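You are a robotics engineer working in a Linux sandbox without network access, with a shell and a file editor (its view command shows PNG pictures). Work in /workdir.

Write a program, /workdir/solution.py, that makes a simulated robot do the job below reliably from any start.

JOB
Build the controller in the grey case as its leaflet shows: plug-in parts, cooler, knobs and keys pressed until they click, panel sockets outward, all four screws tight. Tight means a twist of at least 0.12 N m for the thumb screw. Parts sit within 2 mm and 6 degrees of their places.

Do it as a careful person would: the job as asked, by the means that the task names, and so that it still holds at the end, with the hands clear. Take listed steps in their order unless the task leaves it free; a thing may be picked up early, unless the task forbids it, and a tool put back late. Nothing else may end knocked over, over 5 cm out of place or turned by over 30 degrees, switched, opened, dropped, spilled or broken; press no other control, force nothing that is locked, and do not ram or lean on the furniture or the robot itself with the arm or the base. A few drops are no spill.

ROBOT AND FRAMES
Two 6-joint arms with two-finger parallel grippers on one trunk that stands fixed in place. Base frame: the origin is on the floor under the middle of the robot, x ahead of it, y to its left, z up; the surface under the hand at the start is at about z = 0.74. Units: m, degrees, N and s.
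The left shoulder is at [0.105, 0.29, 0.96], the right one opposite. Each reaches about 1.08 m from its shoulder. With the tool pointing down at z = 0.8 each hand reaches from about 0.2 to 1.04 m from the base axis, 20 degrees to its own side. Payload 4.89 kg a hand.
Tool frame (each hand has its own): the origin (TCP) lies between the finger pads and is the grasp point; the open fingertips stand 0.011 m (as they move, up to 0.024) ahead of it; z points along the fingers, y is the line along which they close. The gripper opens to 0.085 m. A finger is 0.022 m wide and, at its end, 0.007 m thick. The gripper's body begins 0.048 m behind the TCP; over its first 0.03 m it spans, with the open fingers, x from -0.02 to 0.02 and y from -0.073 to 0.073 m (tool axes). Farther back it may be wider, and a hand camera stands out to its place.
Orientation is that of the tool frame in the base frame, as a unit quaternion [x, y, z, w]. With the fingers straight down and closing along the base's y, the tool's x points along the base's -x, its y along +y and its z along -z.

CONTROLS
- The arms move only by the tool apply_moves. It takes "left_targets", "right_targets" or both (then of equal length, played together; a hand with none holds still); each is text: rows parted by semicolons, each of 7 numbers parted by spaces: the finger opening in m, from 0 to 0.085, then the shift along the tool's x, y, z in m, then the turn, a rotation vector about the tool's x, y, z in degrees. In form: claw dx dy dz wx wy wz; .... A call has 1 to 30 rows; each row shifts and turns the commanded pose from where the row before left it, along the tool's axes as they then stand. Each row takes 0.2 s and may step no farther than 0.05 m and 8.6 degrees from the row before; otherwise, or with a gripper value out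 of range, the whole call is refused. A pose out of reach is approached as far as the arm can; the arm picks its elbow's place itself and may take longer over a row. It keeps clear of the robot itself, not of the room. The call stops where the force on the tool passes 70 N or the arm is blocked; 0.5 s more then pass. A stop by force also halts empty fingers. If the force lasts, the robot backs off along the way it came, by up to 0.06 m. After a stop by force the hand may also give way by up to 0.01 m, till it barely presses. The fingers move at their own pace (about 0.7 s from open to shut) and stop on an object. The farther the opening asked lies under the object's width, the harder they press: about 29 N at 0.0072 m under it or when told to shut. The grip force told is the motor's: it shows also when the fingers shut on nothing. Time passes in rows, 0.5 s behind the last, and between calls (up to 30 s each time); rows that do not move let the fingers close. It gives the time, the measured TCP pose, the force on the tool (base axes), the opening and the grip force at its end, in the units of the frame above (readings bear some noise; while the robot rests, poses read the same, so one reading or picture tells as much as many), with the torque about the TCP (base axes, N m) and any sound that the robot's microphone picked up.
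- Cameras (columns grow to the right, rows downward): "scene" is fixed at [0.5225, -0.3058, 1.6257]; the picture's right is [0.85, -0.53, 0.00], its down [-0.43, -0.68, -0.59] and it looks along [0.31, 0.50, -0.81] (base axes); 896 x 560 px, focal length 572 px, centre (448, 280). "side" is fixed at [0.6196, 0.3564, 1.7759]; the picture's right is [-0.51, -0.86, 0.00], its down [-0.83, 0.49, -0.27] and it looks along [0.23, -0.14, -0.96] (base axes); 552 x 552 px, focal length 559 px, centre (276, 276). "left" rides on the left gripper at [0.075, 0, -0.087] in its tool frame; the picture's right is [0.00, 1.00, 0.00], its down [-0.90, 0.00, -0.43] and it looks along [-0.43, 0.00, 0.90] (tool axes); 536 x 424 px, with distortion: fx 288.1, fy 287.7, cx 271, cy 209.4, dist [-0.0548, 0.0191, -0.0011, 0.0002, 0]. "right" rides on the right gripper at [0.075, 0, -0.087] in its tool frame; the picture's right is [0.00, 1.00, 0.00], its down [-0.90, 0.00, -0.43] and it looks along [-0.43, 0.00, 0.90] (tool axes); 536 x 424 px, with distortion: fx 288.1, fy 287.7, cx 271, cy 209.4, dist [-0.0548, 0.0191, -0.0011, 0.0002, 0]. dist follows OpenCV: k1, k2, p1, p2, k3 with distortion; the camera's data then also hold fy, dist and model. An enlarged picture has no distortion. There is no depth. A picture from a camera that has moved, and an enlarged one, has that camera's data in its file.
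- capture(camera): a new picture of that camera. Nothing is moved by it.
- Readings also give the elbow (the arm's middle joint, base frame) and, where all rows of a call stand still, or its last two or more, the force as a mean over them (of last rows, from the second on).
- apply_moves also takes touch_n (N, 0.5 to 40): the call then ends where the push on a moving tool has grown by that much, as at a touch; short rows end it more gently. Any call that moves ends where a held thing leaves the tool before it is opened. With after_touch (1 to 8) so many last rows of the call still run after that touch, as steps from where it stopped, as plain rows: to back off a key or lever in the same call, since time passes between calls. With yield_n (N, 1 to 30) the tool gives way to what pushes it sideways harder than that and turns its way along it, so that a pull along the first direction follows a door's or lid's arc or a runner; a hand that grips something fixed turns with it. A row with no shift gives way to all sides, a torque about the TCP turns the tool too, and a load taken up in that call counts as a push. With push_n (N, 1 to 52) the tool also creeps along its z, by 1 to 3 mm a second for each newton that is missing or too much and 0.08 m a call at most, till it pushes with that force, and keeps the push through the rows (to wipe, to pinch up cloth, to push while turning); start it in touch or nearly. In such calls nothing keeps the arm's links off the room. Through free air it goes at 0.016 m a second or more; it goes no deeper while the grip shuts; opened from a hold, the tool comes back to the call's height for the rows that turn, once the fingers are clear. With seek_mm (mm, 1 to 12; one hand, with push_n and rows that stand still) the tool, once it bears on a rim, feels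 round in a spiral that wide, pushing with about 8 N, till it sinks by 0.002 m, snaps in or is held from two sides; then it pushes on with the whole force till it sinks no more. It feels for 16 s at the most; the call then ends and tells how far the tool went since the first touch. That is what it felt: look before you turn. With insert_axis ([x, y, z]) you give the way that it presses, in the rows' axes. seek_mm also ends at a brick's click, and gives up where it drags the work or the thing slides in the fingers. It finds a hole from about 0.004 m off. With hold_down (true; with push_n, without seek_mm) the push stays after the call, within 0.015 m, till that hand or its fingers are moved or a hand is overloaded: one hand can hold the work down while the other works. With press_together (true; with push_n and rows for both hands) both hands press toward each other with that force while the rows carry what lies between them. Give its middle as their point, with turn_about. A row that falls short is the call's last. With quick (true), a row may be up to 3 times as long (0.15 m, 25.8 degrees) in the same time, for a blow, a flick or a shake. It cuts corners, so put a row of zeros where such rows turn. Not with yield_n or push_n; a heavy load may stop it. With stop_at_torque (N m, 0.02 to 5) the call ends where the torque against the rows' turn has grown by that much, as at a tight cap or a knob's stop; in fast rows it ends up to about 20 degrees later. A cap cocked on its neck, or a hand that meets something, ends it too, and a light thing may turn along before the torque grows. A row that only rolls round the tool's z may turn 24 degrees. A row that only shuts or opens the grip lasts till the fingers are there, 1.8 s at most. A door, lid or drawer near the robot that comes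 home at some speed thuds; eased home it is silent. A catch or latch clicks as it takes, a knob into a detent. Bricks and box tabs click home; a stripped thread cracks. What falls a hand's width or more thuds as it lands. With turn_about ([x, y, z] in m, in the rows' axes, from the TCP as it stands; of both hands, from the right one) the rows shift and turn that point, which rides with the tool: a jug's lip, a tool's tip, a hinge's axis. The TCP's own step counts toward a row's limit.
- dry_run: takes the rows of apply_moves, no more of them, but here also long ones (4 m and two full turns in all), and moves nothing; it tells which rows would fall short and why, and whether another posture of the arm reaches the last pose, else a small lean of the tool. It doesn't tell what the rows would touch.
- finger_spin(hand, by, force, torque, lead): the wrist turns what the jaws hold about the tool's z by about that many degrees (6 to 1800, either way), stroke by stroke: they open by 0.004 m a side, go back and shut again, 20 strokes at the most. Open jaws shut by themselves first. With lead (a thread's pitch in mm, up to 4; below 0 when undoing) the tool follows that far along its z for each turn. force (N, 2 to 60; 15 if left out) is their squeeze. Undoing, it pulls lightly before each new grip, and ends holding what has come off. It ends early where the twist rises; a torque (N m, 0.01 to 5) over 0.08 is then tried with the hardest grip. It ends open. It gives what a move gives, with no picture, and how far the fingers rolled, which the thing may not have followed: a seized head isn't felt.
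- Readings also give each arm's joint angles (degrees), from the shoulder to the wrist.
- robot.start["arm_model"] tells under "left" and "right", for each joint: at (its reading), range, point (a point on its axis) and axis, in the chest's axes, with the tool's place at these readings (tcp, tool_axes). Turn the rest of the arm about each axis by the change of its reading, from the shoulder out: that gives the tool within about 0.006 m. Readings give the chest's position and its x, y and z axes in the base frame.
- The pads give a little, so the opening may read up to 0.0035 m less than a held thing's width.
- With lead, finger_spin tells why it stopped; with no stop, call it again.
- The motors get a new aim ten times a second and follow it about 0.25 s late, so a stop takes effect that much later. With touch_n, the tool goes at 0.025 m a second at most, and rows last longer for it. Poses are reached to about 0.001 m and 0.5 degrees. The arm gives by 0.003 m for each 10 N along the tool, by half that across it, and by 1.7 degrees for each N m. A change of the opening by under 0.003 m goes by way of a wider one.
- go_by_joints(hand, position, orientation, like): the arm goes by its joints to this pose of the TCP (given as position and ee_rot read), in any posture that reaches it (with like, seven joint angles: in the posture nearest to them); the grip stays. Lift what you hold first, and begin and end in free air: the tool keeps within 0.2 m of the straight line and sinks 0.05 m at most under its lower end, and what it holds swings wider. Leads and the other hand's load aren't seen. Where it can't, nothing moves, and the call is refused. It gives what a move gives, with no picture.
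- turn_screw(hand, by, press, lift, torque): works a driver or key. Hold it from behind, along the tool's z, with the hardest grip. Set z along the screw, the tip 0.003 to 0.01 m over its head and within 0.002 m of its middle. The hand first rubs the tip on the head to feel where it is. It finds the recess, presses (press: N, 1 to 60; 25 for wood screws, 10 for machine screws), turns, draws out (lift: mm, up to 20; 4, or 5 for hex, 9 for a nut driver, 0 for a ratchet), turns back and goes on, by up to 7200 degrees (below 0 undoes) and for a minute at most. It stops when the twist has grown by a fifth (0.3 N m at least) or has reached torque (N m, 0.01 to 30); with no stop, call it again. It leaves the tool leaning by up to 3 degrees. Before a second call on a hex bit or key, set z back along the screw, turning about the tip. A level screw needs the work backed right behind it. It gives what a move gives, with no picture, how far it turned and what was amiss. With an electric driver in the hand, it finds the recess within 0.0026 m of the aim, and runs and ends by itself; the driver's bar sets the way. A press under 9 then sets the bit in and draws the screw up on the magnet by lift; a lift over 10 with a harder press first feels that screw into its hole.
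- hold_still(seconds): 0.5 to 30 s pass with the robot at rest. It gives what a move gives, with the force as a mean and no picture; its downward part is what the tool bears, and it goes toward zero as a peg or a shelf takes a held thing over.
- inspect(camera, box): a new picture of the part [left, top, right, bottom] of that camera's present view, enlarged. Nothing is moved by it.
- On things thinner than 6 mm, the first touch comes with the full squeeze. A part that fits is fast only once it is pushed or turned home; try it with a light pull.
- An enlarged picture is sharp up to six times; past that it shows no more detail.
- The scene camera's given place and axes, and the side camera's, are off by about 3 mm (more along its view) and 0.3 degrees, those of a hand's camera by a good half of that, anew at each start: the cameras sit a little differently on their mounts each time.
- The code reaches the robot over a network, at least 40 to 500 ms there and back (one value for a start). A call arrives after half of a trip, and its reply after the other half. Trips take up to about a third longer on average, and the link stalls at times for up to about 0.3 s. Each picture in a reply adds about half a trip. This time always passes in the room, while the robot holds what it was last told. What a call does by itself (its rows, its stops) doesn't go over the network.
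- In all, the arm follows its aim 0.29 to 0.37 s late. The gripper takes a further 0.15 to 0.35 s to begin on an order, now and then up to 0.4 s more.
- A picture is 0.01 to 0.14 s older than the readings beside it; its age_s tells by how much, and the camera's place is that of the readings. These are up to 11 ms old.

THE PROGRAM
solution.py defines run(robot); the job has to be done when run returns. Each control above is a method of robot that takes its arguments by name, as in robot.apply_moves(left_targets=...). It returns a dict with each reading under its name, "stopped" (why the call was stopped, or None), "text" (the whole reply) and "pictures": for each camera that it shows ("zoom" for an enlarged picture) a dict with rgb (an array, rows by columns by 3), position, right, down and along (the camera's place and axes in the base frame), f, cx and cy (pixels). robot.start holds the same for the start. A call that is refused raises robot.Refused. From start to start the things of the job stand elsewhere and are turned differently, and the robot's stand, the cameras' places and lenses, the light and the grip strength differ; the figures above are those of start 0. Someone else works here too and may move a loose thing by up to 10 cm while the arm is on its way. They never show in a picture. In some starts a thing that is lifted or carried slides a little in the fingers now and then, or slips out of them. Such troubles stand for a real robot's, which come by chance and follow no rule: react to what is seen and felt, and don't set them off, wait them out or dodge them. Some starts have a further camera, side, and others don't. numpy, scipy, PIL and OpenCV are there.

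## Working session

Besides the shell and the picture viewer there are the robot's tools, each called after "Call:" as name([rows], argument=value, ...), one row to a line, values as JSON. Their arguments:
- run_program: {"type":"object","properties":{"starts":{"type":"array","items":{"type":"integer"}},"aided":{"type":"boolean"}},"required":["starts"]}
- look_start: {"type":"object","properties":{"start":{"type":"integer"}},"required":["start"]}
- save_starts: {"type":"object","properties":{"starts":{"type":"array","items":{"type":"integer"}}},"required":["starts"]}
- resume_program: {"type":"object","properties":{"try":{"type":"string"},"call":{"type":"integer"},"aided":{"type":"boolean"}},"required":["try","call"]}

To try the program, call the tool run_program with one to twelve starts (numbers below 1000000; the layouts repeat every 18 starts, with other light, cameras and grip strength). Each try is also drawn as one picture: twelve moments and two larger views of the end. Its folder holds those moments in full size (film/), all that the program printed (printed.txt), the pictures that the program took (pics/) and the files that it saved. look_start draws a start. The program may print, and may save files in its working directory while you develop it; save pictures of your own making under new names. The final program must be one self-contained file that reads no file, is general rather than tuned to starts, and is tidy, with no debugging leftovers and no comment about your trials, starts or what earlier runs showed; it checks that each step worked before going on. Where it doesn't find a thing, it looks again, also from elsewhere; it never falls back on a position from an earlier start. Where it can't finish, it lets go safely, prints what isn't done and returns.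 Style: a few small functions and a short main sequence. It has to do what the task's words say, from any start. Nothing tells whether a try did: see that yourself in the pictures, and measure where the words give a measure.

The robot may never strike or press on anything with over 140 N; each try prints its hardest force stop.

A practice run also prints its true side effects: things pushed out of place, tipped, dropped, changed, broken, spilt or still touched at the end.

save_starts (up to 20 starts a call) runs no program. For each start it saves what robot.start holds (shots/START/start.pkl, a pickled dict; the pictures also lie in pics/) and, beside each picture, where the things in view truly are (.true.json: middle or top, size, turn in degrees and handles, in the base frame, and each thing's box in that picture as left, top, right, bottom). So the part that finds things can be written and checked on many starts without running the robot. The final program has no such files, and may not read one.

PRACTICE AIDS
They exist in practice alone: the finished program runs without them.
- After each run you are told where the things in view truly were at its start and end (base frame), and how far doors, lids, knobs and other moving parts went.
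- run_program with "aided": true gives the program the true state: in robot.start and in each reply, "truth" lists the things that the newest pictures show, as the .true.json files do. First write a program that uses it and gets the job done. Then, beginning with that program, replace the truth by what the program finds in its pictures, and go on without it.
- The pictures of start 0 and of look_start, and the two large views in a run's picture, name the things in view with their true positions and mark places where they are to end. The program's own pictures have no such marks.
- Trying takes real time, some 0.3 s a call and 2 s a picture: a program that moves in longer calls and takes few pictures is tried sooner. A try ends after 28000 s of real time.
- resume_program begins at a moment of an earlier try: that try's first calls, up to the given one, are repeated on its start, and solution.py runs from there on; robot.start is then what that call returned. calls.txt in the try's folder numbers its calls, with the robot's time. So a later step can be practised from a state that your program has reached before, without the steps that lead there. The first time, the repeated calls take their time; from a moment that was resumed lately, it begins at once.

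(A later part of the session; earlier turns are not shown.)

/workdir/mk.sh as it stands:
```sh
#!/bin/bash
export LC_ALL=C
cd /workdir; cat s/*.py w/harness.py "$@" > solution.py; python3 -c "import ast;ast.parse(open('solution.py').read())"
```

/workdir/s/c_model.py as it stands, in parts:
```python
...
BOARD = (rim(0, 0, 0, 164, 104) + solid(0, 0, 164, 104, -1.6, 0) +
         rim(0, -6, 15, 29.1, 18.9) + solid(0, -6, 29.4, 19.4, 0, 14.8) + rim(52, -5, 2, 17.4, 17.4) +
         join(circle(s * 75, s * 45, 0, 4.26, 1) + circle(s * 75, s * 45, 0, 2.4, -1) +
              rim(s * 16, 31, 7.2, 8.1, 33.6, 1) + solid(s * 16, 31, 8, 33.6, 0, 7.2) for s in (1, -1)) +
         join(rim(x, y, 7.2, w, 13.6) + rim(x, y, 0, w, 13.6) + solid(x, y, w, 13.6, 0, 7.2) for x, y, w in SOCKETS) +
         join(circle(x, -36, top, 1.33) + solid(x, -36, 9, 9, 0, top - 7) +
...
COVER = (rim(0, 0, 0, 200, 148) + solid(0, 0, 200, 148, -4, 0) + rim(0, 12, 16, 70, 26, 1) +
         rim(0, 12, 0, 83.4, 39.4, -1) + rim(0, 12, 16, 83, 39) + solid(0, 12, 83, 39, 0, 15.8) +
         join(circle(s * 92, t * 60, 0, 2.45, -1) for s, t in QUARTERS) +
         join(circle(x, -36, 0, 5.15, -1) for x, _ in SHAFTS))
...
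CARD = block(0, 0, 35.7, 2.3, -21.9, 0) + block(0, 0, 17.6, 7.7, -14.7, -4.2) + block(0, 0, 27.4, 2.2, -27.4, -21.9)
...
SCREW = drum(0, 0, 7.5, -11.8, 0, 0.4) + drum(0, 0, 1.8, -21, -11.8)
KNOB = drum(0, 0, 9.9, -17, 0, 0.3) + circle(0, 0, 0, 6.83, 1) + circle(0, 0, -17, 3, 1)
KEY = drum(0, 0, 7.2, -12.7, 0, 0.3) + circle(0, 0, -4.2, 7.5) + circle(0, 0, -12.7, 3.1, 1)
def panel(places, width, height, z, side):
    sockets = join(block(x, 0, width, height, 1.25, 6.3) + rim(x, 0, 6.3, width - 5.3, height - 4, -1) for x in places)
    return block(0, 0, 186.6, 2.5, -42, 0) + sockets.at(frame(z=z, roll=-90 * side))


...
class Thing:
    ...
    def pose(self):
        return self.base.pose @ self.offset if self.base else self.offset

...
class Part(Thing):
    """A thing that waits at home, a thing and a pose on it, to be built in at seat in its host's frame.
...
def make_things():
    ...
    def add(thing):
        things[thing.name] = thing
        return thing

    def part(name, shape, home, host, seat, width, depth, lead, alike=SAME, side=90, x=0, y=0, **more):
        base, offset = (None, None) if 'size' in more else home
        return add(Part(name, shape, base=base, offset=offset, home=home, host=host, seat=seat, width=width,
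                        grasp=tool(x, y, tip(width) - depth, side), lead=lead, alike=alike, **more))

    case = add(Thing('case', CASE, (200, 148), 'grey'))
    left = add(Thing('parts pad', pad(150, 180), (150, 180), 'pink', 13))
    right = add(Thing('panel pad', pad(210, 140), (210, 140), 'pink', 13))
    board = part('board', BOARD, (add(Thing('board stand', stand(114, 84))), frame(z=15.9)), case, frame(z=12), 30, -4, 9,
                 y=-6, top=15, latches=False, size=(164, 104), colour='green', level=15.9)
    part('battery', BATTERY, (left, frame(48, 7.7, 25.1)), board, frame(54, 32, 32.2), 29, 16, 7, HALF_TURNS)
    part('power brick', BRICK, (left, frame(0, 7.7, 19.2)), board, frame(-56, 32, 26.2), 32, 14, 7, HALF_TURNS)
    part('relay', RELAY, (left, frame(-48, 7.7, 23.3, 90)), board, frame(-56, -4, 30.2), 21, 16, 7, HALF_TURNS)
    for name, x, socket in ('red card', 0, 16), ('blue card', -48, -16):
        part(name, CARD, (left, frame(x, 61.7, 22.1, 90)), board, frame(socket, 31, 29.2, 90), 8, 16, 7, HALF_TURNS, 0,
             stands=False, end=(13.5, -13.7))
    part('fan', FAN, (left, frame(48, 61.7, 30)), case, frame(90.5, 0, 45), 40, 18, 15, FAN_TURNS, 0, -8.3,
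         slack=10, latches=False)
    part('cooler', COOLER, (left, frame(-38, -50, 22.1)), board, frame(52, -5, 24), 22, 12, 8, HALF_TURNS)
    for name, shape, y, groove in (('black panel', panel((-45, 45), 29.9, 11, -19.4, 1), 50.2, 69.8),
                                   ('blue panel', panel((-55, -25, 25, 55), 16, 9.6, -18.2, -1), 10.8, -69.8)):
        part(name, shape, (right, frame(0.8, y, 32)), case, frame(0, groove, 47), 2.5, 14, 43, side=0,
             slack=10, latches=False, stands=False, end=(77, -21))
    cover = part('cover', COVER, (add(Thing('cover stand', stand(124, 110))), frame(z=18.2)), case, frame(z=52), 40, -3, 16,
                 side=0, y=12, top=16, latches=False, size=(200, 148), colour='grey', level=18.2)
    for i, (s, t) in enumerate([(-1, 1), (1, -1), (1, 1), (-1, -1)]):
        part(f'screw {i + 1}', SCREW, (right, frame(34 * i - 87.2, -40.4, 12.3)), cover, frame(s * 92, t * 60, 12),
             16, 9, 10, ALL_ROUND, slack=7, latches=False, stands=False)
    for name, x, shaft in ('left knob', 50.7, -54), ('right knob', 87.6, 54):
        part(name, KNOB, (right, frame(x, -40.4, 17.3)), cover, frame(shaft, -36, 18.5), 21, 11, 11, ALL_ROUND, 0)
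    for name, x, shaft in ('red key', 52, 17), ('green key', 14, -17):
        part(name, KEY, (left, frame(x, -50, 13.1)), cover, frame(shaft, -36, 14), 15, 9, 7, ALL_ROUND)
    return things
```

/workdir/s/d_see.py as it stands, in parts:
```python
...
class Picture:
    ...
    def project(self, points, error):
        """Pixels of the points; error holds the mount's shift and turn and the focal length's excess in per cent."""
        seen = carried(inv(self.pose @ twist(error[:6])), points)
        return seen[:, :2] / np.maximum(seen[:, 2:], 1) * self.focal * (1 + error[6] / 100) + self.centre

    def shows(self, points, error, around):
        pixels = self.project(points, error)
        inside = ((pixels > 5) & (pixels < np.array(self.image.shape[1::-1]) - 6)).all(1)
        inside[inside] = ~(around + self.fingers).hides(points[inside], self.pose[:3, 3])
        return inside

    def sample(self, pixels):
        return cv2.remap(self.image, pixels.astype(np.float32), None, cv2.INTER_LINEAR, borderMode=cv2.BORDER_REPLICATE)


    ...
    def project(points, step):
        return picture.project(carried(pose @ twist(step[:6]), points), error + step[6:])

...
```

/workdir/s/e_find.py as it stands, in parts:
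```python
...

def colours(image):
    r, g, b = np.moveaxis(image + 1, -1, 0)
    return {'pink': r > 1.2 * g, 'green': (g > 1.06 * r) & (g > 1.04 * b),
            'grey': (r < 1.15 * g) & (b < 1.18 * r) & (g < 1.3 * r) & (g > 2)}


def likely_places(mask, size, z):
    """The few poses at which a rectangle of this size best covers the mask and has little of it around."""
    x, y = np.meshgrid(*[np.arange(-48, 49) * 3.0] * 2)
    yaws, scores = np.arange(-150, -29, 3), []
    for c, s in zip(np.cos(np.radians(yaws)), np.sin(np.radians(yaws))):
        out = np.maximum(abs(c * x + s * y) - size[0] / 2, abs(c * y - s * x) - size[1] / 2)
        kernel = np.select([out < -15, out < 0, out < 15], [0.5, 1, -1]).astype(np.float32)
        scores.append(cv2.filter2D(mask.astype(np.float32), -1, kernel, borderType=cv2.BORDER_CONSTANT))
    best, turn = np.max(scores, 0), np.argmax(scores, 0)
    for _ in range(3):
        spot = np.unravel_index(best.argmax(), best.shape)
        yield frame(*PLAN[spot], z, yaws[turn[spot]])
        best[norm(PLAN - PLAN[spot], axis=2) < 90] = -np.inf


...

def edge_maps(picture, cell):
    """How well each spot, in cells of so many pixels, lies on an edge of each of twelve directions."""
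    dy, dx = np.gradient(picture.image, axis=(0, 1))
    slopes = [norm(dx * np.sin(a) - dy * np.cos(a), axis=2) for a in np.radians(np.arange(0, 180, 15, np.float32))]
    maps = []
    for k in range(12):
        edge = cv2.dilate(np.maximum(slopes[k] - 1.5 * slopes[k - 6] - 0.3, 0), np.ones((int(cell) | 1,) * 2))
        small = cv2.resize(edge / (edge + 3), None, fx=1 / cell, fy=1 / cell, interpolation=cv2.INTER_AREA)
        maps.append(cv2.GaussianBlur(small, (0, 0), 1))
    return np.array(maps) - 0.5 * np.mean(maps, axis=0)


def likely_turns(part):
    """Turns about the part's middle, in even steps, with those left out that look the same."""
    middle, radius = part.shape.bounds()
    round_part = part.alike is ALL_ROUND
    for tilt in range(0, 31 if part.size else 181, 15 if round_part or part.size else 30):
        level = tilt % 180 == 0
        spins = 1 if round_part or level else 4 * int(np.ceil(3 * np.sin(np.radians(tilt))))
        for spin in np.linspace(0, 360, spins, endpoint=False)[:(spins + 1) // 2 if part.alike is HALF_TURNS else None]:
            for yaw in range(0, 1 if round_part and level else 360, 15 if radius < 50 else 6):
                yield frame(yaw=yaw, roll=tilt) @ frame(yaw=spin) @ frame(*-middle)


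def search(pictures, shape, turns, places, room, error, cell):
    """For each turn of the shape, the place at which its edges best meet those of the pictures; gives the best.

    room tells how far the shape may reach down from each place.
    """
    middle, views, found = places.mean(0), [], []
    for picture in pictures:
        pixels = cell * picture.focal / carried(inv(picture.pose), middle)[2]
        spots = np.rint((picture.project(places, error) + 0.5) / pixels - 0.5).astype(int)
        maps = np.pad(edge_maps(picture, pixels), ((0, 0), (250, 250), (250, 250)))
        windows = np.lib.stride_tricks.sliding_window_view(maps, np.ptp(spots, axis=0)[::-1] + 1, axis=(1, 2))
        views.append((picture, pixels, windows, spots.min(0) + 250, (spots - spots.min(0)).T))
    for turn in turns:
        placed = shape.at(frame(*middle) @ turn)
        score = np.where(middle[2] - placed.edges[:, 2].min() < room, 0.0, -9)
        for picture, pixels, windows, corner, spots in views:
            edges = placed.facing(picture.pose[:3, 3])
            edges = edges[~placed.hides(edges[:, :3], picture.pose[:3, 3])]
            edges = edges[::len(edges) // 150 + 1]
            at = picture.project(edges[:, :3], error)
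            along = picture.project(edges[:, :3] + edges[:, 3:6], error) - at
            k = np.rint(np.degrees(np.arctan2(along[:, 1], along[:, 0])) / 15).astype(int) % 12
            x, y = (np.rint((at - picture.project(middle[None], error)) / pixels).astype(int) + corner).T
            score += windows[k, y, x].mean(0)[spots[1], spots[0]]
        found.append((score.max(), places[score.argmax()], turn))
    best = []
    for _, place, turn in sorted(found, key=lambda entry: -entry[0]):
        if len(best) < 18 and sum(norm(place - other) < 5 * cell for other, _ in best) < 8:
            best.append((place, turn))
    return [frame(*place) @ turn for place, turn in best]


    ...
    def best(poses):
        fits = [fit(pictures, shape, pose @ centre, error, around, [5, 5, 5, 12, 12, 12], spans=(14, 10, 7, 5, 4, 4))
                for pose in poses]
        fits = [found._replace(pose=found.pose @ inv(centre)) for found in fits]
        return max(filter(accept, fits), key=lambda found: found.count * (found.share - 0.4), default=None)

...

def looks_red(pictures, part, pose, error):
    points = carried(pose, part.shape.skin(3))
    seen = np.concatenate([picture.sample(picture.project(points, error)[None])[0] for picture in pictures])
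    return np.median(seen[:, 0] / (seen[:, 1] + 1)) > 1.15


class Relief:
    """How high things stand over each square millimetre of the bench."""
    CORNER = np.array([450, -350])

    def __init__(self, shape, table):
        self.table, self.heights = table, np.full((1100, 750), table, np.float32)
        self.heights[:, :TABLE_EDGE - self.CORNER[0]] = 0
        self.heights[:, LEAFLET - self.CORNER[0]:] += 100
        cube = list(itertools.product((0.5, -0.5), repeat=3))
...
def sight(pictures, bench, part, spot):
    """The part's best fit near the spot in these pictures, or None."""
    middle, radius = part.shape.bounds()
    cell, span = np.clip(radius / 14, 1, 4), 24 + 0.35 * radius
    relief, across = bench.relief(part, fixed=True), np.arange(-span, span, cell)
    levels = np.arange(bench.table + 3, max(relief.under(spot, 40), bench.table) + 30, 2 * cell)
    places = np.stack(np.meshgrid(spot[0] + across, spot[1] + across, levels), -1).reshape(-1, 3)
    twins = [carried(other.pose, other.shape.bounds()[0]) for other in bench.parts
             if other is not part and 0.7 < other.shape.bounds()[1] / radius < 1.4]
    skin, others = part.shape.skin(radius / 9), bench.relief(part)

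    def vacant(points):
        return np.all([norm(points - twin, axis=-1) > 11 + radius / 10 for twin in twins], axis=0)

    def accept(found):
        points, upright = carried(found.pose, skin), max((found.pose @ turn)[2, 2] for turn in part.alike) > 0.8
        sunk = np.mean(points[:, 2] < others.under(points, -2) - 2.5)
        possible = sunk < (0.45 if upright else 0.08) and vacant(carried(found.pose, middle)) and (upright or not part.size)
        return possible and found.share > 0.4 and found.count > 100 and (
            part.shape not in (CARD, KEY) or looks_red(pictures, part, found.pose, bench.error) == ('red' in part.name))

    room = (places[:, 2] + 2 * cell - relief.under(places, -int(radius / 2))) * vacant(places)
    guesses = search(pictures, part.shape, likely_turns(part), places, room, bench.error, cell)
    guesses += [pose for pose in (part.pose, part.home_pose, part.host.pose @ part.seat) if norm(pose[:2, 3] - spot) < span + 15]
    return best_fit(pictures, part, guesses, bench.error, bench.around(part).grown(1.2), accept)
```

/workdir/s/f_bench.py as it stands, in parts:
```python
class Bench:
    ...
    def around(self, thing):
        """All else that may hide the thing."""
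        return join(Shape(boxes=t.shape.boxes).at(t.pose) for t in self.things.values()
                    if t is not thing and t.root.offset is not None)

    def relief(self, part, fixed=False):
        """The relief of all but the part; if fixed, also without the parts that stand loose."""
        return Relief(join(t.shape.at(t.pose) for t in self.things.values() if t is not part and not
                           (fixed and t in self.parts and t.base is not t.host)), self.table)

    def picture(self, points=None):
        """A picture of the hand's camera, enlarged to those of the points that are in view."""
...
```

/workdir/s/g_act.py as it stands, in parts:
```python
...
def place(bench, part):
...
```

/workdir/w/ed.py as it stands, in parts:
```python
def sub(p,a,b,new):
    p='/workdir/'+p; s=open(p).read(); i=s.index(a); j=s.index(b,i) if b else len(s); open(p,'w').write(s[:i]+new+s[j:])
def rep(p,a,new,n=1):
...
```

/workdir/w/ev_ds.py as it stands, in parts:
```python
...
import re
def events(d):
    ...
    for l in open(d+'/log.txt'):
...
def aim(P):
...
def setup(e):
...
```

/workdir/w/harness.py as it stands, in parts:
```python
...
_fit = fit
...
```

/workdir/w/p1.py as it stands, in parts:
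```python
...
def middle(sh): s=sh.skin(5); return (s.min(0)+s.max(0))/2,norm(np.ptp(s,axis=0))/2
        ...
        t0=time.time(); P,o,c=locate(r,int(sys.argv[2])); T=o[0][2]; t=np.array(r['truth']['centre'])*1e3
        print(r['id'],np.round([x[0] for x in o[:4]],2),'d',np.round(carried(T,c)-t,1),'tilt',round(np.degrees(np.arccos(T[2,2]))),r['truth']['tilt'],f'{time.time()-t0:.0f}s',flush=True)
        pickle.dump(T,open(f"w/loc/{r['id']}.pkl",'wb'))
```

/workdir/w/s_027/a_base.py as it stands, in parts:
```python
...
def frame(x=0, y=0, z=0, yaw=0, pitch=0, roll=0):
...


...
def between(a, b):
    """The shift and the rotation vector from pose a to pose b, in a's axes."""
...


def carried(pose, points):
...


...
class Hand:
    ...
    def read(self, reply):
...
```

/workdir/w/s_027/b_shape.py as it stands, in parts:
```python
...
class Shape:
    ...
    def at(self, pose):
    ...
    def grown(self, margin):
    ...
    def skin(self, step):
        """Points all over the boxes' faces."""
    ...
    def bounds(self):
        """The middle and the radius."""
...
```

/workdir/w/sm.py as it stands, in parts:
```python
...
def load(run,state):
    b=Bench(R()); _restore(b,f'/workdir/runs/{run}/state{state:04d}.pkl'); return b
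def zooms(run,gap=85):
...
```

```bash
cd /workdir && cp -r s w/s_028 && cat > /tmp/e.py <<'E'
exec(open('/workdir/w/ed.py').read())
sub('s/e_find.py',"def colours(image):","def likely_places",'''def colours(image):
    r, g, b = np.moveaxis(image + 1, -1, 0)
    grey = (r < 1.17 * g) & (b < 1.25 * r) & (g < 1.2 * r) & (g < 1.25 * b) & (g > 2)
    return {'pink': r > 1.2 * g, 'red': (r > 1.75 * g) & (b > 0.7 * g), 'yellow': (r > g) & (b < 0.7 * g),
            'green': (g > 1.06 * r) & (g > 1.04 * b), 'blue': b > 1.32 * g, 'grey': grey, 'black': grey & (g < 90)}


''')
sub('s/e_find.py',"def edge_maps(","def likely_turns",'''def cue_maps(picture, cell, colour):
    """How well each spot, in cells of so many pixels, lies on an edge of each of twelve directions, and on the colour."""
    def shrunk(image):
        return cv2.GaussianBlur(cv2.resize(image, None, fx=1 / cell, fy=1 / cell, interpolation=cv2.INTER_AREA), (0, 0), 1)

    dy, dx = np.gradient(picture.image, axis=(0, 1))
    slopes = [norm(dx * np.sin(a) - dy * np.cos(a), axis=2) for a in np.radians(np.arange(0, 180, 15, np.float32))]
    edges = [cv2.dilate(np.maximum(slopes[k] - 1.5 * slopes[k - 6] - 0.3, 0), np.ones((int(cell) | 1,) * 2)) for k in range(12)]
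    maps = np.array([shrunk(edge / (edge + 3)) for edge in edges])
    return np.r_[maps - 0.5 * maps.mean(0), [shrunk(np.float32(colours(picture.image)[colour]))]]


''')
rep('s/e_find.py','''def search(pictures, shape, turns, places, room, error, cell):
    """For each turn of the shape, the place at which its edges best meet those of the pictures; gives the best.

    room tells how far the shape may reach down from each place.''','''def search(pictures, part, places, room, error, cell):
    """For each turn of the part, the place at which its edges and its colour best meet the pictures; gives the best.

    room tells how far the part may reach down from each place.''')
rep('s/e_find.py',"edge_maps(picture, pixels)","cue_maps(picture, pixels, part.colour)")
rep('s/e_find.py','''    for turn in turns:
        placed = shape.at(frame(*middle) @ turn)''','''    for turn in likely_turns(part):
        placed = part.shape.at(frame(*middle) @ turn)''')
rep('s/e_find.py','''            x, y = (np.rint((at - picture.project(middle[None], error)) / pixels).astype(int) + corner).T
            score += windows[k, y, x].mean(0)[spots[1], spots[0]]''','''            at = (at - picture.project(middle[None], error)) / pixels
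            x, y = (np.rint(np.r_[at, 0.75 * at[::4]]).astype(int) + corner).T
            score += windows[np.r_[k, np.full(len(at[::4]), 12)], y, x].mean(0)[spots[1], spots[0]]''')
sub('s/e_find.py',"def looks_red(","class Relief",'''def colour_share(pictures, points, colour, error, around):
    """The share of the points in view that show the colour."""
    seen = [p.sample(p.project(points, error)[None])[0][p.shows(points, error, around)] for p in pictures]
    shown = colours(np.concatenate(seen))[colour]
    return shown.sum() / (len(shown) + 1)


''')
rep('s/e_find.py',"skin, others = part.shape.skin(radius / 9), bench.relief(part)","skin, others, around = part.shape.skin(radius / 9), bench.relief(part), bench.around(part).grown(1.2)")
sub('s/e_find.py',"        return possible and found.share > 0.4","    room = (places",'''        return (possible and found.share > 0.4 and found.count > 100 and
                colour_share(pictures, points, part.colour, bench.error, around) > 0.15)

''')
rep('s/e_find.py',"search(pictures, part.shape, likely_turns(part), places","search(pictures, part, places")
rep('s/e_find.py',"bench.error, bench.around(part).grown(1.2), accept)","bench.error, around, accept)")
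# colours of the parts
rep('s/c_model.py',"def part(name, shape, home, host, seat,","def part(name, colour, shape, home, host, seat,")
rep('s/c_model.py',"return add(Part(name, shape, base=base,","return add(Part(name, shape, colour=colour, base=base,")
rep('s/c_model.py',"part('board', BOARD,","part('board', 'green', BOARD,")
rep('s/c_model.py',", colour='green', level",", level")
rep('s/c_model.py',"part('cover', COVER,","part('cover', 'grey', COVER,")
rep('s/c_model.py',", colour='grey', level",", level")
rep('s/c_model.py',"part('battery', ","part('battery', 'yellow', ")
rep('s/c_model.py',"part('power brick', ","part('power brick', 'black', ")
rep('s/c_model.py',"part('relay', ","part('relay', 'yellow', ")
rep('s/c_model.py',"""    for name, x, socket in ('red card', 0, 16), ('blue card', -48, -16):
        part(name, CARD,""","""    for colour, x, socket in ('red', 0, 16), ('blue', -48, -16):
        part(f'{colour} card', colour, CARD,""")
rep('s/c_model.py',"part('fan', ","part('fan', 'black', ")
rep('s/c_model.py',"part('cooler', ","part('cooler', 'yellow', ")
rep('s/c_model.py',"""    for name, shape, y, groove in (('black panel', panel((-45, 45), 29.9, 11, -19.4, 1), 50.2, 69.8),
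                                   ('blue panel', panel((-55, -25, 25, 55), 16, 9.6, -18.2, -1), 10.8, -69.8)):
        part(name, shape,""","""    for colour, shape, y, groove in (('black', panel((-45, 45), 29.9, 11, -19.4, 1), 50.2, 69.8),
                                     ('blue', panel((-55, -25, 25, 55), 16, 9.6, -18.2, -1), 10.8, -69.8)):
        part(f'{colour} panel', colour, shape,""")
rep('s/c_model.py',"part(f'screw {i + 1}', SCREW","part(f'screw {i + 1}', 'grey', SCREW")
rep('s/c_model.py',"part(name, KNOB","part(name, 'black', KNOB")
rep('s/c_model.py',"""    for name, x, shaft in ('red key', 52, 17), ('green key', 14, -17):
        part(name, KEY,""","""    for colour, x, shaft in ('red', 52, 17), ('green', 14, -17):
        part(f'{colour} key', colour, KEY,""")
E
python3 /tmp/e.py && ./mk.sh w/t14.py && cat > /tmp/c5.py <<'E'
exec(open('/workdir/w/sm.py').read()); exec(open('/workdir/w/ev_ds.py').read())
def note(*a): pass
for k in 0,1:
    for (d,n),(e,f,c) in pickle.load(open(f'/tmp/c4_{k}.pkl','rb')).items():
        b,P,part,spot=setup(e); part.base,part.offset=None,frame(0,0,0)
        print(f"{e['part']:12} {d[-11:]} {n} fit {f[2]:.2f} col {colour_share(P,carried(f[0],part.shape.skin(part.shape.bounds()[1]/9)),part.colour,b.error,b.around(part).grown(1.2)):.2f}")
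E={(e['d'],e['n']):e for e in pickle.load(open('/tmp/ev_col.pkl','rb'))}
for k in 0,1:
    for key,f in pickle.load(open(f'/tmp/c3_{k}.pkl','rb')).items():
        if not f: continue
        e=E[key]; b,P,part,spot=setup(e); part.base,part.offset=None,frame(0,0,0)
        print(f"{e['part']:12} {key[0][-11:]} {key[1]} fit {f[2]:.2f} col {colour_share(P,carried(f[0],part.shape.skin(part.shape.bounds()[1]/9)),part.colour,b.error,b.around(part).grown(1.2)):.2f}")
E
python3 /tmp/c5.py | sort | awk '{k=$1" "$2; if($2 ~ /start/) k=$1; a[k]=a[k]" "$(NF-2)"/"$NF} END{for(k in a) print k":"a[k]}' | sort
```

```text
battery: 0.91/0.80 0.86/0.85 0.89/0.87
black panel: 0.87/0.43 0.88/0.38 0.48/0.04 0.43/0.01 0.51/0.00 0.92/0.94 0.87/0.82 0.96/0.78 0.91/0.63 0.91/0.67 0.87/0.74 0.87/0.62 0.90/0.59
blue card: 0.89/0.39
blue panel: 0.43/0.00 0.46/0.00 0.41/0.00 0.79/0.78 0.50/0.00 0.71/0.00 0.85/0.89 0.85/0.88 0.85/0.91 0.87/0.98 0.85/0.95 0.43/0.00 0.42/0.00 0.45/0.00 0.46/0.00 0.85/0.77 0.85/0.86 0.93/0.85 0.94/0.84 0.88/0.88 0.91/0.80 0.91/0.51 0.44/0.00 0.49/0.00 0.91/0.87 0.57/0.12 0.58/0.09 0.58/0.08 0.57/0.08 0.59/0.10 0.43/0.00 0.46/0.04 0.59/0.08 0.60/0.08 0.42/0.00 0.44/0.01 0.63/0.07 0.62/0.09 0.88/0.75 0.42/0.00 0.78/0.37 0.59/0.00 0.49/0.00 0.59/0.03 0.53/0.06 0.62/0.59
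board: 0.92/0.52
cooler: 0.81/0.69 0.91/0.85 0.90/0.78 0.86/0.89 0.90/0.75
cover: 0.97/0.96
fan: 0.89/0.70 0.79/0.68 0.92/0.60 0.84/0.65
green key: 0.93/0.96 0.84/0.94 0.48/0.61 0.89/0.96 0.89/1.00
left knob: 0.93/0.51 0.88/0.92
power brick: 0.77/0.61 0.88/0.59
red card: 0.88/0.33 0.83/0.39 0.87/0.40 0.87/0.36
red key: 0.92/0.94 0.88/0.94 0.91/0.92 0.93/0.84 0.94/0.89
relay: 0.88/0.58 0.82/0.83 0.82/0.72 0.91/0.57
right knob: 0.92/0.64 0.94/0.57
screw 1: 0.80/0.87 0.74/0.81
screw 2: 0.78/0.99 0.79/0.99
screw 3: 0.76/0.67
```

```bash
cd /workdir && sed -i 's/bench.error, around) > 0.15)/bench.error, around) > 0.18)/' s/e_find.py && ./mk.sh w/t14.py && cat > /tmp/r2.py <<'E'
exec(open('/workdir/w/sm.py').read()); exec(open('/workdir/w/ev_ds.py').read())
def note(*a): pass
k=int(sys.argv[1]); todo=[e for d in sys.argv[2:] for e in events('/workdir/runs/'+d)]
for e in todo[k::2]:
    b,P,part,spot=setup(e)
    if part.base is b.helper or aim(P)[2]>900: continue
    part.base,part.offset=None,frame(0,0,0)
    t0=time.time(); f=sight(P,b,part,spot)
    l=re.sub(r'(\d\d\d)\.\d*',r'\1',e['line']); l=re.sub(r' \d+s\] SIGHT|[()\[\],\x27]','',l); l=re.sub(' +',' ',l)
    print(e['d'][-11:],f"{e['n']:5d}",l[:70].split(' ',1)[1],'=>',f and f"{f.share:.2f} {carried(f.pose,part.shape.bounds()[0]).round()} {np.degrees(np.arccos(f.pose[2,2])):.0f}",f'{time.time()-t0:.0f}s',flush=True)
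E
D="028_start64 028_start65 028_start66 028_start67 028_start68 028_start69 028_start70 028_start71"
(python3 /tmp/r2.py 0 $D > /tmp/r2_0.txt 2>&1 & python3 /tmp/r2.py 1 $D > /tmp/r2_1.txt 2>&1; wait); echo done
```

```text
Still running in the background as job /tmp/bash_jobs.1000/bbc3c7b558a2 (pid 7977).
```

```bash
cd /workdir && sort /tmp/r2_?.txt | cut -c10- | grep -v "None None => None" | cut -c1-125; grep -c "None None => None" /tmp/r2_?.txt
```

```text
64   195 relay 0.88 506 833 277 750 90 plug-in relay 1.4 90 => 0.88 [834. 277. 751.] 90 8s
64   245 relay 0.89 483 881 281 748 89 plug-in relay 0.4 90 => 0.89 [881. 282. 748.] 89 8s
64   280 relay 0.93 404 645 512 754 1 plug-in relay 1.1 0 => 0.94 [646. 512. 755.] 1 8s
64   438 fan 0.78 486 679 90.69 766 95 case fan 0.5 85 => 0.79 [679.  91. 766.] 88 11s
64   464 fan 0.85 489 679 90.04 766 86 case fan 1.3 85 => 0.84 [680.  90. 766.] 88 10s
64   497 fan 0.9 447 679 89.98 766 85 case fan 1.3 85 => 0.90 [680.  90. 766.] 95 10s
64   524 fan 0.91 469 679 89.88 766 95 case fan 1.4 85 => 0.91 [680.  90. 766.] 92 10s
64   561 fan 0.85 504 644 512 759 90 case fan 0.8 0 => 0.86 [645. 513. 760.] 90 9s
64   667 black panel 0.51 428 885 189 764 5 input panel 29.6 2 => None 17s
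64   678 black panel 0.44 638 887 182 771 2 input panel 24.3 2 => None 17s
64   689 black panel 0.86 468 960 159 745 111 output panel 0.9 111 => 0.86 [961. 160. 746.] 69 19s
64   847 screw 2 0.81 363 621 142 799 89 thumb screw 1.1 90 => 0.79 [621. 143. 800.] 89 10s
64   885 screw 2 0.78 249 745 255 797 4 thumb screw 1.7 0 => 0.77 [746. 256. 797.] 4 10s
64   968 red key 0.88 274 876 411 759 2 key cap 0.7 0 => 0.88 [877. 412. 759.] 2 7s
64  1011 red key 0.51 166 831 407 753 27 key cap 12.1 0 => None 5s
64  1033 red key 0.91 380 781 308 747 90 key cap 0.6 90 => 0.90 [781. 309. 747.] 90 6s
64  1085 red key 0.89 333 646 146 800 2 key cap 0.9 0 => 0.90 [647. 147. 801.] 2 9s
65   165 relay 0.81 421 678 261 773 30 plug-in relay 1.5 31 => 0.81 [679. 262. 773.] 30 10s
65   201 relay 0.89 402 837 218 755 0 plug-in relay 0.8 0 => 0.89 [837. 218. 755.] 0 8s
65   395 black panel 0.93 350 777 197 744 90 output panel 1.4 90 => 0.92 [778. 198. 745.] 90 20s
65   423 black panel 0.88 381 778 197 744 91 output panel 1.4 90 => 0.88 [778. 198. 744.] 89 18s
65   453 black panel 0.96 353 766 197 744 90 output panel 1.5 90 => 0.96 [767. 198. 744.] 90 18s
65   474 black panel 0.91 410 801 177 743 90 output panel 1.7 90 => 0.91 [801. 178. 744.] 90 18s
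65   592 black panel 0.91 392 773 198 744 90 output panel 1.5 90 => 0.91 [774. 199. 744.] 90 19s
65  1148 red key 0.92 340 614 156 798 180 key cap 1.7 180 => 0.92 [615. 157. 799.] 180 9s
65  1185 red key 0.92 355 632 527 747 87 key cap 0.9 86 => 0.93 [632. 528. 748.] 87 7s
65  1219 red key 0.85 332 635 183 801 1 key cap 1.1 0 => 0.86 [636. 183. 801.] 1 8s
66    85 board 0.92 2260 673 337 790 17 main board 3.7 17 => 0.92 [673. 337. 791.] 17 13s
66   328 fan 0.92 446 867 280 760 180 case fan 0.7 0 => 0.92 [868. 280. 760.] 180 8s
66   474 blue panel 0.91 1015 884 154 763 3 input panel 1.5 2 => 0.91 [885. 155. 763.] 3 19s
66   506 blue panel 0.48 1201 634 174 767 101 controller case 49.0 0 => None 20s
66   517 blue panel 0.49 482 892 156 750 22 thumb screw 78.4 0 => None 18s
66   528 blue panel 0.91 399 725 162 788 91 input panel 0.8 90 => 0.91 [726. 162. 788.] 89 21s
66   714 screw 4 0.8 367 599 336 747 89 plug-in relay 139 0 => 0.81 [599. 337. 748.] 89 9s
66   751 screw 4 0.83 249 742 259 797 3 power brick 55.4 0 => 0.84 [743. 259. 797.] 3 10s
67    93 battery 0.45 338 714 173 766 1 controller case 38.1 0 => None 7s
67   104 battery 0.44 341 681 191 774 25 main board 3.3 0 => None 7s
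67   115 battery 0.5 358 911 405 769 41 power brick 33.4 0 => None 7s
67   126 battery 0.91 476 762 396 747 90 backup battery 0.9 90 => 0.91 [763. 396. 748.] 90 8s
67   171 battery 0.9 454 836 256 747 89 backup battery 0.7 90 => 0.90 [836. 257. 748.] 89 8s
67   211 battery 0.55 264 909 409 761 7 power brick 27.1 0 => None 7s
67   222 battery 0.9 450 793 172 747 90 backup battery 0.8 90 => 0.89 [793. 172. 748.] 90 8s
67   262 battery 0.8 406 836 256 755 1 backup battery 0.7 0 => 0.81 [837. 257. 756.] 1 8s
67   577 blue panel 0.56 396 647 191 781 73 main board 35.1 0 => None 20s
67   588 blue panel 0.58 408 646 196 784 84 main board 36.4 0 => None 19s
67   599 blue panel 0.42 496 891 160 750 18 thumb screw 77.5 0 => None 17s
67   610 blue panel 0.53 407 646 199 783 98 main board 36.2 0 => 0.64 [690. 211. 787.] 90 20s
67   621 blue panel 0.5 355 652 195 774 133 main board 29.3 0 => None 19s
67   662 blue panel 0.55 379 647 191 782 94 main board 35.8 0 => None 19s
67   673 blue panel 0.42 486 891 160 750 19 thumb screw 77.7 0 => None 18s
67   684 blue panel 0.61 457 647 194 785 87 main board 36.6 0 => 0.50 [703. 191. 767.] 28 21s
67   695 blue panel 0.58 350 648 197 782 86 main board 35.4 0 => None 20s
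67   733 blue panel 0.6 406 652 191 781 98 main board 31.0 0 => None 20s
67   744 blue panel 0.41 504 891 160 750 19 thumb screw 77.6 0 => None 18s
67   755 blue panel 0.59 437 651 192 785 93 main board 32.4 0 => 0.65 [696. 207. 783.] 90 21s
67   766 blue panel 0.65 412 651 191 782 85 main board 31.7 0 => None 20s
67   794 blue panel 0.64 397 660 197 780 78 main board 28.9 0 => 0.89 [701. 192. 784.] 90 21s
67   805 blue panel 0.88 420 701 192 784 90 input panel 1.0 90 => 0.88 [701. 192. 784.] 90 22s
67   981 screw 1 0.79 386 750 350 750 178 thumb screw 1.0 180 => 0.81 [751. 350. 750.] 178 9s
67  1044 screw 1 0.71 327 638 349 747 88 thumb screw 1.0 90 => 0.66 [639. 349. 748.] 88 9s
67  1081 screw 1 0.76 251 628 99.93 797 3 thumb screw 1.3 0 => 0.79 [628. 100. 798.] 3 10s
67  1152 left knob 0.93 341 670 233 800 1 plug-in relay 37.6 4 => 0.93 [670. 234. 801.] 1 10s
68   101 battery 0.86 424 691 134 762 66 backup battery 0.6 66 => 0.86 [692. 134. 763.] 66 10s
68   128 battery 0.89 425 691 134 762 66 backup battery 0.5 66 => 0.89 [692. 135. 763.] 66 9s
68   152 battery 0.85 427 691 134 763 66 backup battery 0.5 66 => 0.85 [692. 135. 763.] 66 10s
68   178 battery 0.89 428 691 134 763 66 backup battery 0.3 66 => 0.89 [692. 135. 763.] 66 9s
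68   225 battery 0.86 361 632 524 755 1 backup battery 0.5 0 => 0.86 [633. 525. 755.] 1 8s
68   415 fan 0.41 266 685 98.84 771 7 backup battery 46.9 2 => 0.44 [681. 100. 757.] 87 10s
68   437 fan 0.84 504 810 250 759 90 case fan 1.1 0 => 0.84 [810. 251. 760.] 90 9s
68   527 cooler 0.86 1253 905 455 763 0 processor cooler 0.9 0 => 0.86 [905. 455. 763.] 0 11s
68   657 blue panel 0.4 268 625 187 757 133 controller case 60.0 0 => None 20s
68   690 blue panel 0.76 1395 694 191 793 159 input panel 3.6 20 => 0.77 [694. 192. 793.] 159 21s
68   864 screw 1 0.75 344 888 345 747 90 thumb screw 1.3 90 => 0.74 [889. 345. 747.] 90 9s
68   903 screw 1 0.75 359 835 -30.82 747 90 thumb screw 1.3 90 => 0.77 [836. -31. 747.] 90 9s
68  1020 screw 1 0.81 249 624 91.09 797 3 thumb screw 0.9 0 => 0.81 [624.  91. 797.] 3 9s
68  1114 left knob 0.87 290 778 134 749 87 output panel 59.5 0 => 0.43 [778. 135. 746.] 17 8s
68  1149 left knob 0.85 417 836 -30.8 749 88 case fan 197 0 => 0.85 [837. -31. 749.] 87 6s
68  1195 left knob 0.91 422 646 237 802 0 plug-in relay 45.5 2 => 0.93 [646. 238. 803.] 0 9s
69   288 blue card 0.89 615 847 239 744 90 radio card 1.7 90 => 0.89 [848. 239. 744.] 90 8s
69   444 cooler 0.9 1398 747 330 751 0 processor cooler 1.0 0 => 0.90 [748. 330. 751.] 0 11s
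69   618 cover 0.43 1403 689 14.26 775 20 controller cover 36.9 20 => 0.43 [689.  14. 776.] 20 10s
69   629 cover 0.97 1660 689 48.97 788 20 controller cover 1.4 20 => 0.97 [689.  49. 788.] 20 10s
69   700 green key 0.89 332 647 194 801 1 key cap 1.3 0 => 0.89 [647. 195. 801.] 1 9s
70   152 power brick 0.77 557 765 331 749 90 power brick 1.0 90 => 0.77 [765. 331. 749.] 90 8s
70   192 power brick 0.88 530 831 90.31 749 90 power brick 1.3 90 => 0.88 [832.  90. 749.] 90 7s
70   229 power brick 0.92 462 834 292 752 1 power brick 1.9 0 => 0.92 [835. 293. 752.] 1 7s
70   520 blue panel 0.41 303 630 194 761 50 controller case 52.7 0 => None 20s
70   531 blue panel 0.48 480 890 158 749 22 thumb screw 76.6 0 => None 19s
70   542 blue panel 0.58 349 736 205 780 65 output panel 22.9 0 => 0.78 [782. 183. 743.] 88 21s
70   553 blue panel 0.49 438 730 202 789 101 input card 31.2 0 => 0.47 [784. 183. 743.] 90 21s
70   564 blue panel None None => 0.46 [777. 153. 743.] 91 22s
70   597 blue panel 0.49 1114 1011 246 739 18 thumb screw 177 0 => None 19s
70   608 blue panel 0.51 1136 1009 262 743 16 thumb screw 175 0 => None 19s
70   685 screw 3 0.76 292 770 115 749 89 input panel 68.6 90 => 0.77 [771. 115. 749.] 89 9s
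70   696 screw 3 0.69 315 769 110 751 164 backup battery 70.7 1 => 0.75 [771. 113. 753.] 162 9s
70   740 screw 3 0.75 355 644 358 747 88 plug-in relay 104 1 => 0.77 [644. 358. 747.] 88 8s
70   899 screw 3 0.84 251 620 112 796 2 case fan 67.9 0 => 0.85 [620. 112. 797.] 2 9s
70   989 right knob 0.96 377 786 62.89 747 179 backup battery 116 1 => 0.94 [787.  63. 748.] 179 8s
70  1028 right knob 0.92 391 627 356 749 86 plug-in relay 109 1 => 0.92 [628. 357. 749.] 86 6s
70  1271 right knob 0.89 377 657 246 800 91 plug-in relay 39.9 1 => 0.89 [658. 247. 801.] 91 8s
70  1332 right knob 0.92 423 644 259 802 1 plug-in relay 46.7 1 => 0.93 [644. 260. 802.] 1 9s
71   173 relay 0.82 438 696 218 763 90 plug-in relay 1.1 90 => 0.83 [697. 218. 763.] 90 9s
71   208 relay 0.9 457 836 267 750 90 plug-in relay 1.5 90 => 0.90 [837. 268. 751.] 90 7s
71   319 relay 0.95 410 638 331 754 1 plug-in relay 1.0 0 => 0.96 [639. 332. 755.] 1 7s
71   517 black panel 0.87 405 783 169 743 90 output panel 1.2 90 => 0.87 [784. 170. 744.] 90 20s
71   545 black panel 0.87 404 783 169 743 90 output panel 1.4 90 => 0.87 [784. 170. 743.] 90 18s
71   566 black panel 0.9 435 794 185 743 90 output panel 1.5 90 => 0.90 [794. 186. 744.] 90 18s
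71   756 screw 2 0.77 317 625 81.02 802 179 thumb screw 1.0 180 => 0.78 [625.  81. 803.] 178 9s
71   793 screw 2 0.68 365 636 335 747 90 thumb screw 1.3 90 => 0.67 [637. 336. 748.] 90 9s
71   834 screw 2 0.79 248 622 79.47 797 3 thumb screw 1.7 0 => 0.80 [623.  80. 798.] 2 9s
71   894 red key 0.92 340 660 148 798 179 key cap 1.6 180 => 0.93 [661. 149. 799.] 179 9s
71   925 red key 0.95 318 665 153 798 180 key cap 1.1 180 => 0.94 [666. 153. 799.] 180 7s
71   949 red key 0.95 313 665 153 798 180 key cap 0.9 180 => 0.95 [666. 153. 798.] 180 10s
71   976 red key 0.91 300 665 153 798 179 key cap 0.9 180 => 0.91 [666. 153. 799.] 179 8s
71  1010 red key 0.94 366 634 522 747 87 key cap 1.5 86 => 0.94 [634. 523. 747.] 87 6s
71  1065 red key 0.89 333 646 153 800 1 key cap 1.2 0 => 0.89 [647. 154. 801.] 1 7s
/tmp/r2_0.txt:37
/tmp/r2_1.txt:33
```

```bash
cd /workdir && cat > /tmp/r3.py <<'E'
exec(open('/workdir/w/sm.py').read()); exec(open('/workdir/w/ev_ds.py').read())
def note(*a): pass
e=[e for e in events('/workdir/runs/'+sys.argv[1]) if e['n']==int(sys.argv[2])][0]
b,P,part,spot=setup(e); part.base,part.offset=None,frame(0,0,0)
_bf=best_fit
def best_fit(pictures, part, guesses, error, around, accept):
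    centre = frame(*part.shape.bounds()[0]); shape = part.shape.at(inv(centre))
    for g in guesses:
        f=_fit(pictures, shape, g @ centre, error, around, [5, 5, 5, 12, 12, 12], spans=(14, 10, 7, 5, 4, 4)); f2=f._replace(pose=f.pose@inv(centre))
        print((g@centre)[:3,3].round(),g[:3,2].round(1),'->',f.pose[:3,3].round(),f.pose[:3,2].round(1),round(f.share,2),f.count,accept(f2))
    return _bf(pictures, part, guesses, error, around, accept)
print(spot); f=sight(P,b,part,spot)
E
python3 /tmp/r3.py 028_start68 1114; cp /tmp/sm/loc0000.jpg w/a.jpg; python3 -c "
import cv2,numpy as np
a=cv2.imread('w/a.jpg'); b=cv2.imread('runs/028_start68/loc1114.jpg'); print(a.shape); cv2.imwrite('w/a.png',cv2.resize(np.vstack([a,b]),None,fx=1900/a.shape[1],fy=1900/a.shape[1],interpolation=cv2.INTER_AREA))"
```

```text
[779.96 134.17]
[778. 134. 749.] [ 0.2 -0.1  1. ] -> [778. 135. 747.] [ 0.3 -0.1  1. ] 0.46 337 True
[778. 134. 749.] [ 0.2 -0.1  1. ] -> [779. 135. 746.] [ 0.2 -0.2  1. ] 0.44 339 True
[778. 134. 749.] [ 0.3 -0.   1. ] -> [778. 134. 746.] [0.3 0.  1. ] 0.44 344 True
[778. 134. 749.] [0.2 0.1 1. ] -> [779. 133. 748.] [0.1 0.3 1. ] 0.43 345 True
[778. 134. 749.] [0.1 0.2 1. ] -> [778. 133. 747.] [0.1 0.3 0.9] 0.45 346 True
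[778. 134. 749.] [0.2 0.1 1. ] -> [778. 133. 747.] [0.2 0.2 1. ] 0.43 339 True
[778. 134. 749.] [0.2 0.2 1. ] -> [779. 133. 748.] [0.1 0.3 0.9] 0.44 344 True
[778. 134. 749.] [ 0.1 -0.2  1. ] -> [778. 135. 748.] [ 0.3 -0.3  0.9] 0.42 343 True
[765. 163. 789.] [-1.   0.   0.3] -> [763. 162. 782.] [-1.  -0.   0.3] 0.22 240 False
[765. 163. 789.] [ 1.  -0.  -0.3] -> [765. 163. 786.] [ 1.   0.  -0.2] 0.22 287 False
[769. 139. 761.] [-0.9  0.   0.5] -> [769. 140. 765.] [-0.8 -0.   0.6] 0.28 260 False
[770. 140. 765.] [-0.8 -0.2  0.5] -> [769. 140. 767.] [-0.7 -0.1  0.7] 0.26 260 False
[769. 158. 793.] [ 0.9 -0.  -0.5] -> [768. 156. 791.] [ 0.9  0.  -0.4] 0.32 334 False
[766. 110. 784.] [ 0.9 -0.2 -0.3] -> [765. 111. 784.] [ 0.9 -0.3 -0.4] 0.21 263 False
[766. 110. 784.] [-0.9  0.2  0.3] -> [765. 111. 783.] [-0.9  0.3  0.4] 0.25 269 False
[770. 156. 795.] [-0.8  0.2  0.5] -> [769. 157. 796.] [-0.9  0.1  0.5] 0.27 376 False
[770. 158. 795.] [ 0.8 -0.2 -0.5] -> [769. 158. 795.] [ 0.9 -0.2 -0.4] 0.26 376 False
[778. 131. 754.] [0.3 0.9 0.3] -> [779. 133. 751.] [0.  0.9 0.5] 0.35 339 False
(421, 2680, 3)
```

View /workdir/w/a.png

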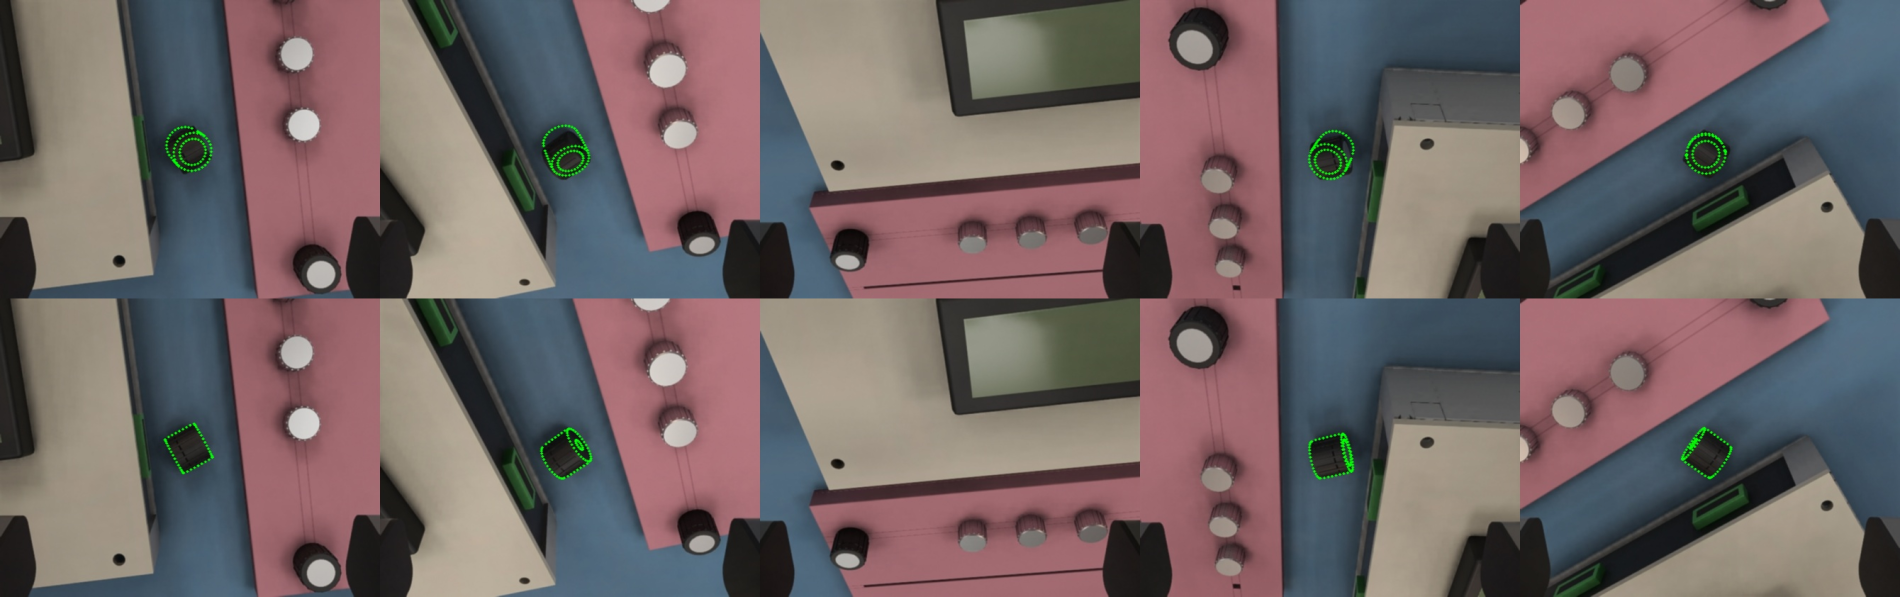

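```bash
cd /workdir && cat > /tmp/e.py <<'E'
exec(open('/workdir/w/ed.py').read())
sub('s/e_find.py',"        found.append((score.max()","def best_fit",'''        found.append((score.max(), frame(*places[score.argmax()]) @ turn))
    return varied(part, [pose for _, pose in sorted(found, key=lambda pair: -pair[0])[:400]], cell)


def varied(part, poses, cell):
    """The first of the poses, with few at any one place and none that is nearly another."""
    (middle, radius), kept = part.shape.bounds(), []
    for pose in poses:
        near = [other for other in kept if norm(carried(pose, middle) - carried(other, middle)) < 5 * cell]
        angles = [norm(between(other, pose @ turn)[3:]) for other in near for turn in part.alike]
        if len(kept) < 20 and len(near) < 10 and min(angles, default=180) > 450 / radius:
            kept.append(pose)
    return kept


''')
sub('s/e_find.py',"    guesses = search(pictures",None,'''    guesses = search(pictures, part, places, room, bench.error, cell)
    guesses += [pose for pose in (part.pose, part.home_pose, part.host.pose @ part.seat) if norm(pose[:2, 3] - spot) < span + 15]
    found = best_fit(pictures, part, guesses, bench.error, around, accept)
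    if found and found.share < 0.72:
        near = np.argsort(norm(places - carried(found.pose, middle), axis=1))[:400]
        guesses = search(pictures, part, places[near], room[near], bench.error, cell)
        found = best_fit(pictures, part, guesses + [found.pose], bench.error, around, accept)
    return found
''')
E
python3 /tmp/e.py && ./mk.sh w/t14.py && time python3 /tmp/r3.py 028_start68 1114
```

```text
[779.96 134.17]
[778. 134. 749.] [ 0.2 -0.1  1. ] -> [778. 135. 747.] [ 0.3 -0.1  1. ] 0.46 337 True
[778. 134. 749.] [-1.  -0.3  0. ] -> [778. 134. 749.] [-0.9 -0.4  0.1] 0.87 292 True
[778. 134. 749.] [1.  0.3 0. ] -> [778. 134. 749.] [ 0.9  0.4 -0. ] 0.77 303 True
[778. 134. 749.] [-0.2  0.1 -1. ] -> [779. 134. 748.] [-0.2  0.1 -1. ] 0.32 306 False
[780. 132. 752.] [-0.2  0.8  0.5] -> [779. 133. 752.] [-0.2  0.8  0.6] 0.4 308 True
[778. 134. 752.] [ 0.4 -0.6  0.7] -> [778. 135. 750.] [ 0.4 -0.6  0.7] 0.42 347 True
[765. 163. 789.] [-1.   0.   0.3] -> [763. 162. 782.] [-1.  -0.   0.3] 0.22 240 False
[778. 134. 752.] [ 0.3 -1.   0. ] -> [779. 134. 750.] [ 0.3 -1.  -0. ] 0.42 332 True
[778. 134. 749.] [-0.1  0.2  1. ] -> [779. 133. 748.] [0.  0.4 0.9] 0.43 347 True
[779. 134. 752.] [ 0.2 -0.8 -0.5] -> [779. 135. 749.] [ 0.2 -0.8 -0.5] 0.52 319 True
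[778. 134. 752.] [-0.4  0.6 -0.7] -> [778. 134. 749.] [-0.4  0.6 -0.7] 0.49 308 True
[765. 163. 789.] [ 1.  -0.  -0.3] -> [765. 163. 786.] [ 1.   0.  -0.2] 0.22 287 False
[776. 136. 752.] [ 0.7 -0.4  0.5] -> [777. 135. 748.] [ 0.5 -0.5  0.7] 0.43 345 True
[769. 139. 761.] [-0.9  0.   0.5] -> [769. 140. 765.] [-0.8 -0.   0.6] 0.28 260 False
[769. 158. 793.] [ 0.9 -0.  -0.5] -> [768. 156. 791.] [ 0.9  0.  -0.4] 0.32 334 False
[766. 110. 784.] [ 0.9 -0.2 -0.3] -> [765. 111. 784.] [ 0.9 -0.3 -0.4] 0.21 263 False
[766. 110. 784.] [-0.9  0.2  0.3] -> [765. 111. 783.] [-0.9  0.3  0.4] 0.25 269 False
[770. 156. 795.] [-0.8  0.2  0.5] -> [769. 157. 796.] [-0.9  0.1  0.5] 0.27 376 False
[778. 131. 754.] [0.3 0.9 0.3] -> [779. 133. 751.] [0.  0.9 0.5] 0.35 339 False
real	0m14.759s
user	0m13.652s
sys	0m1.645s
```

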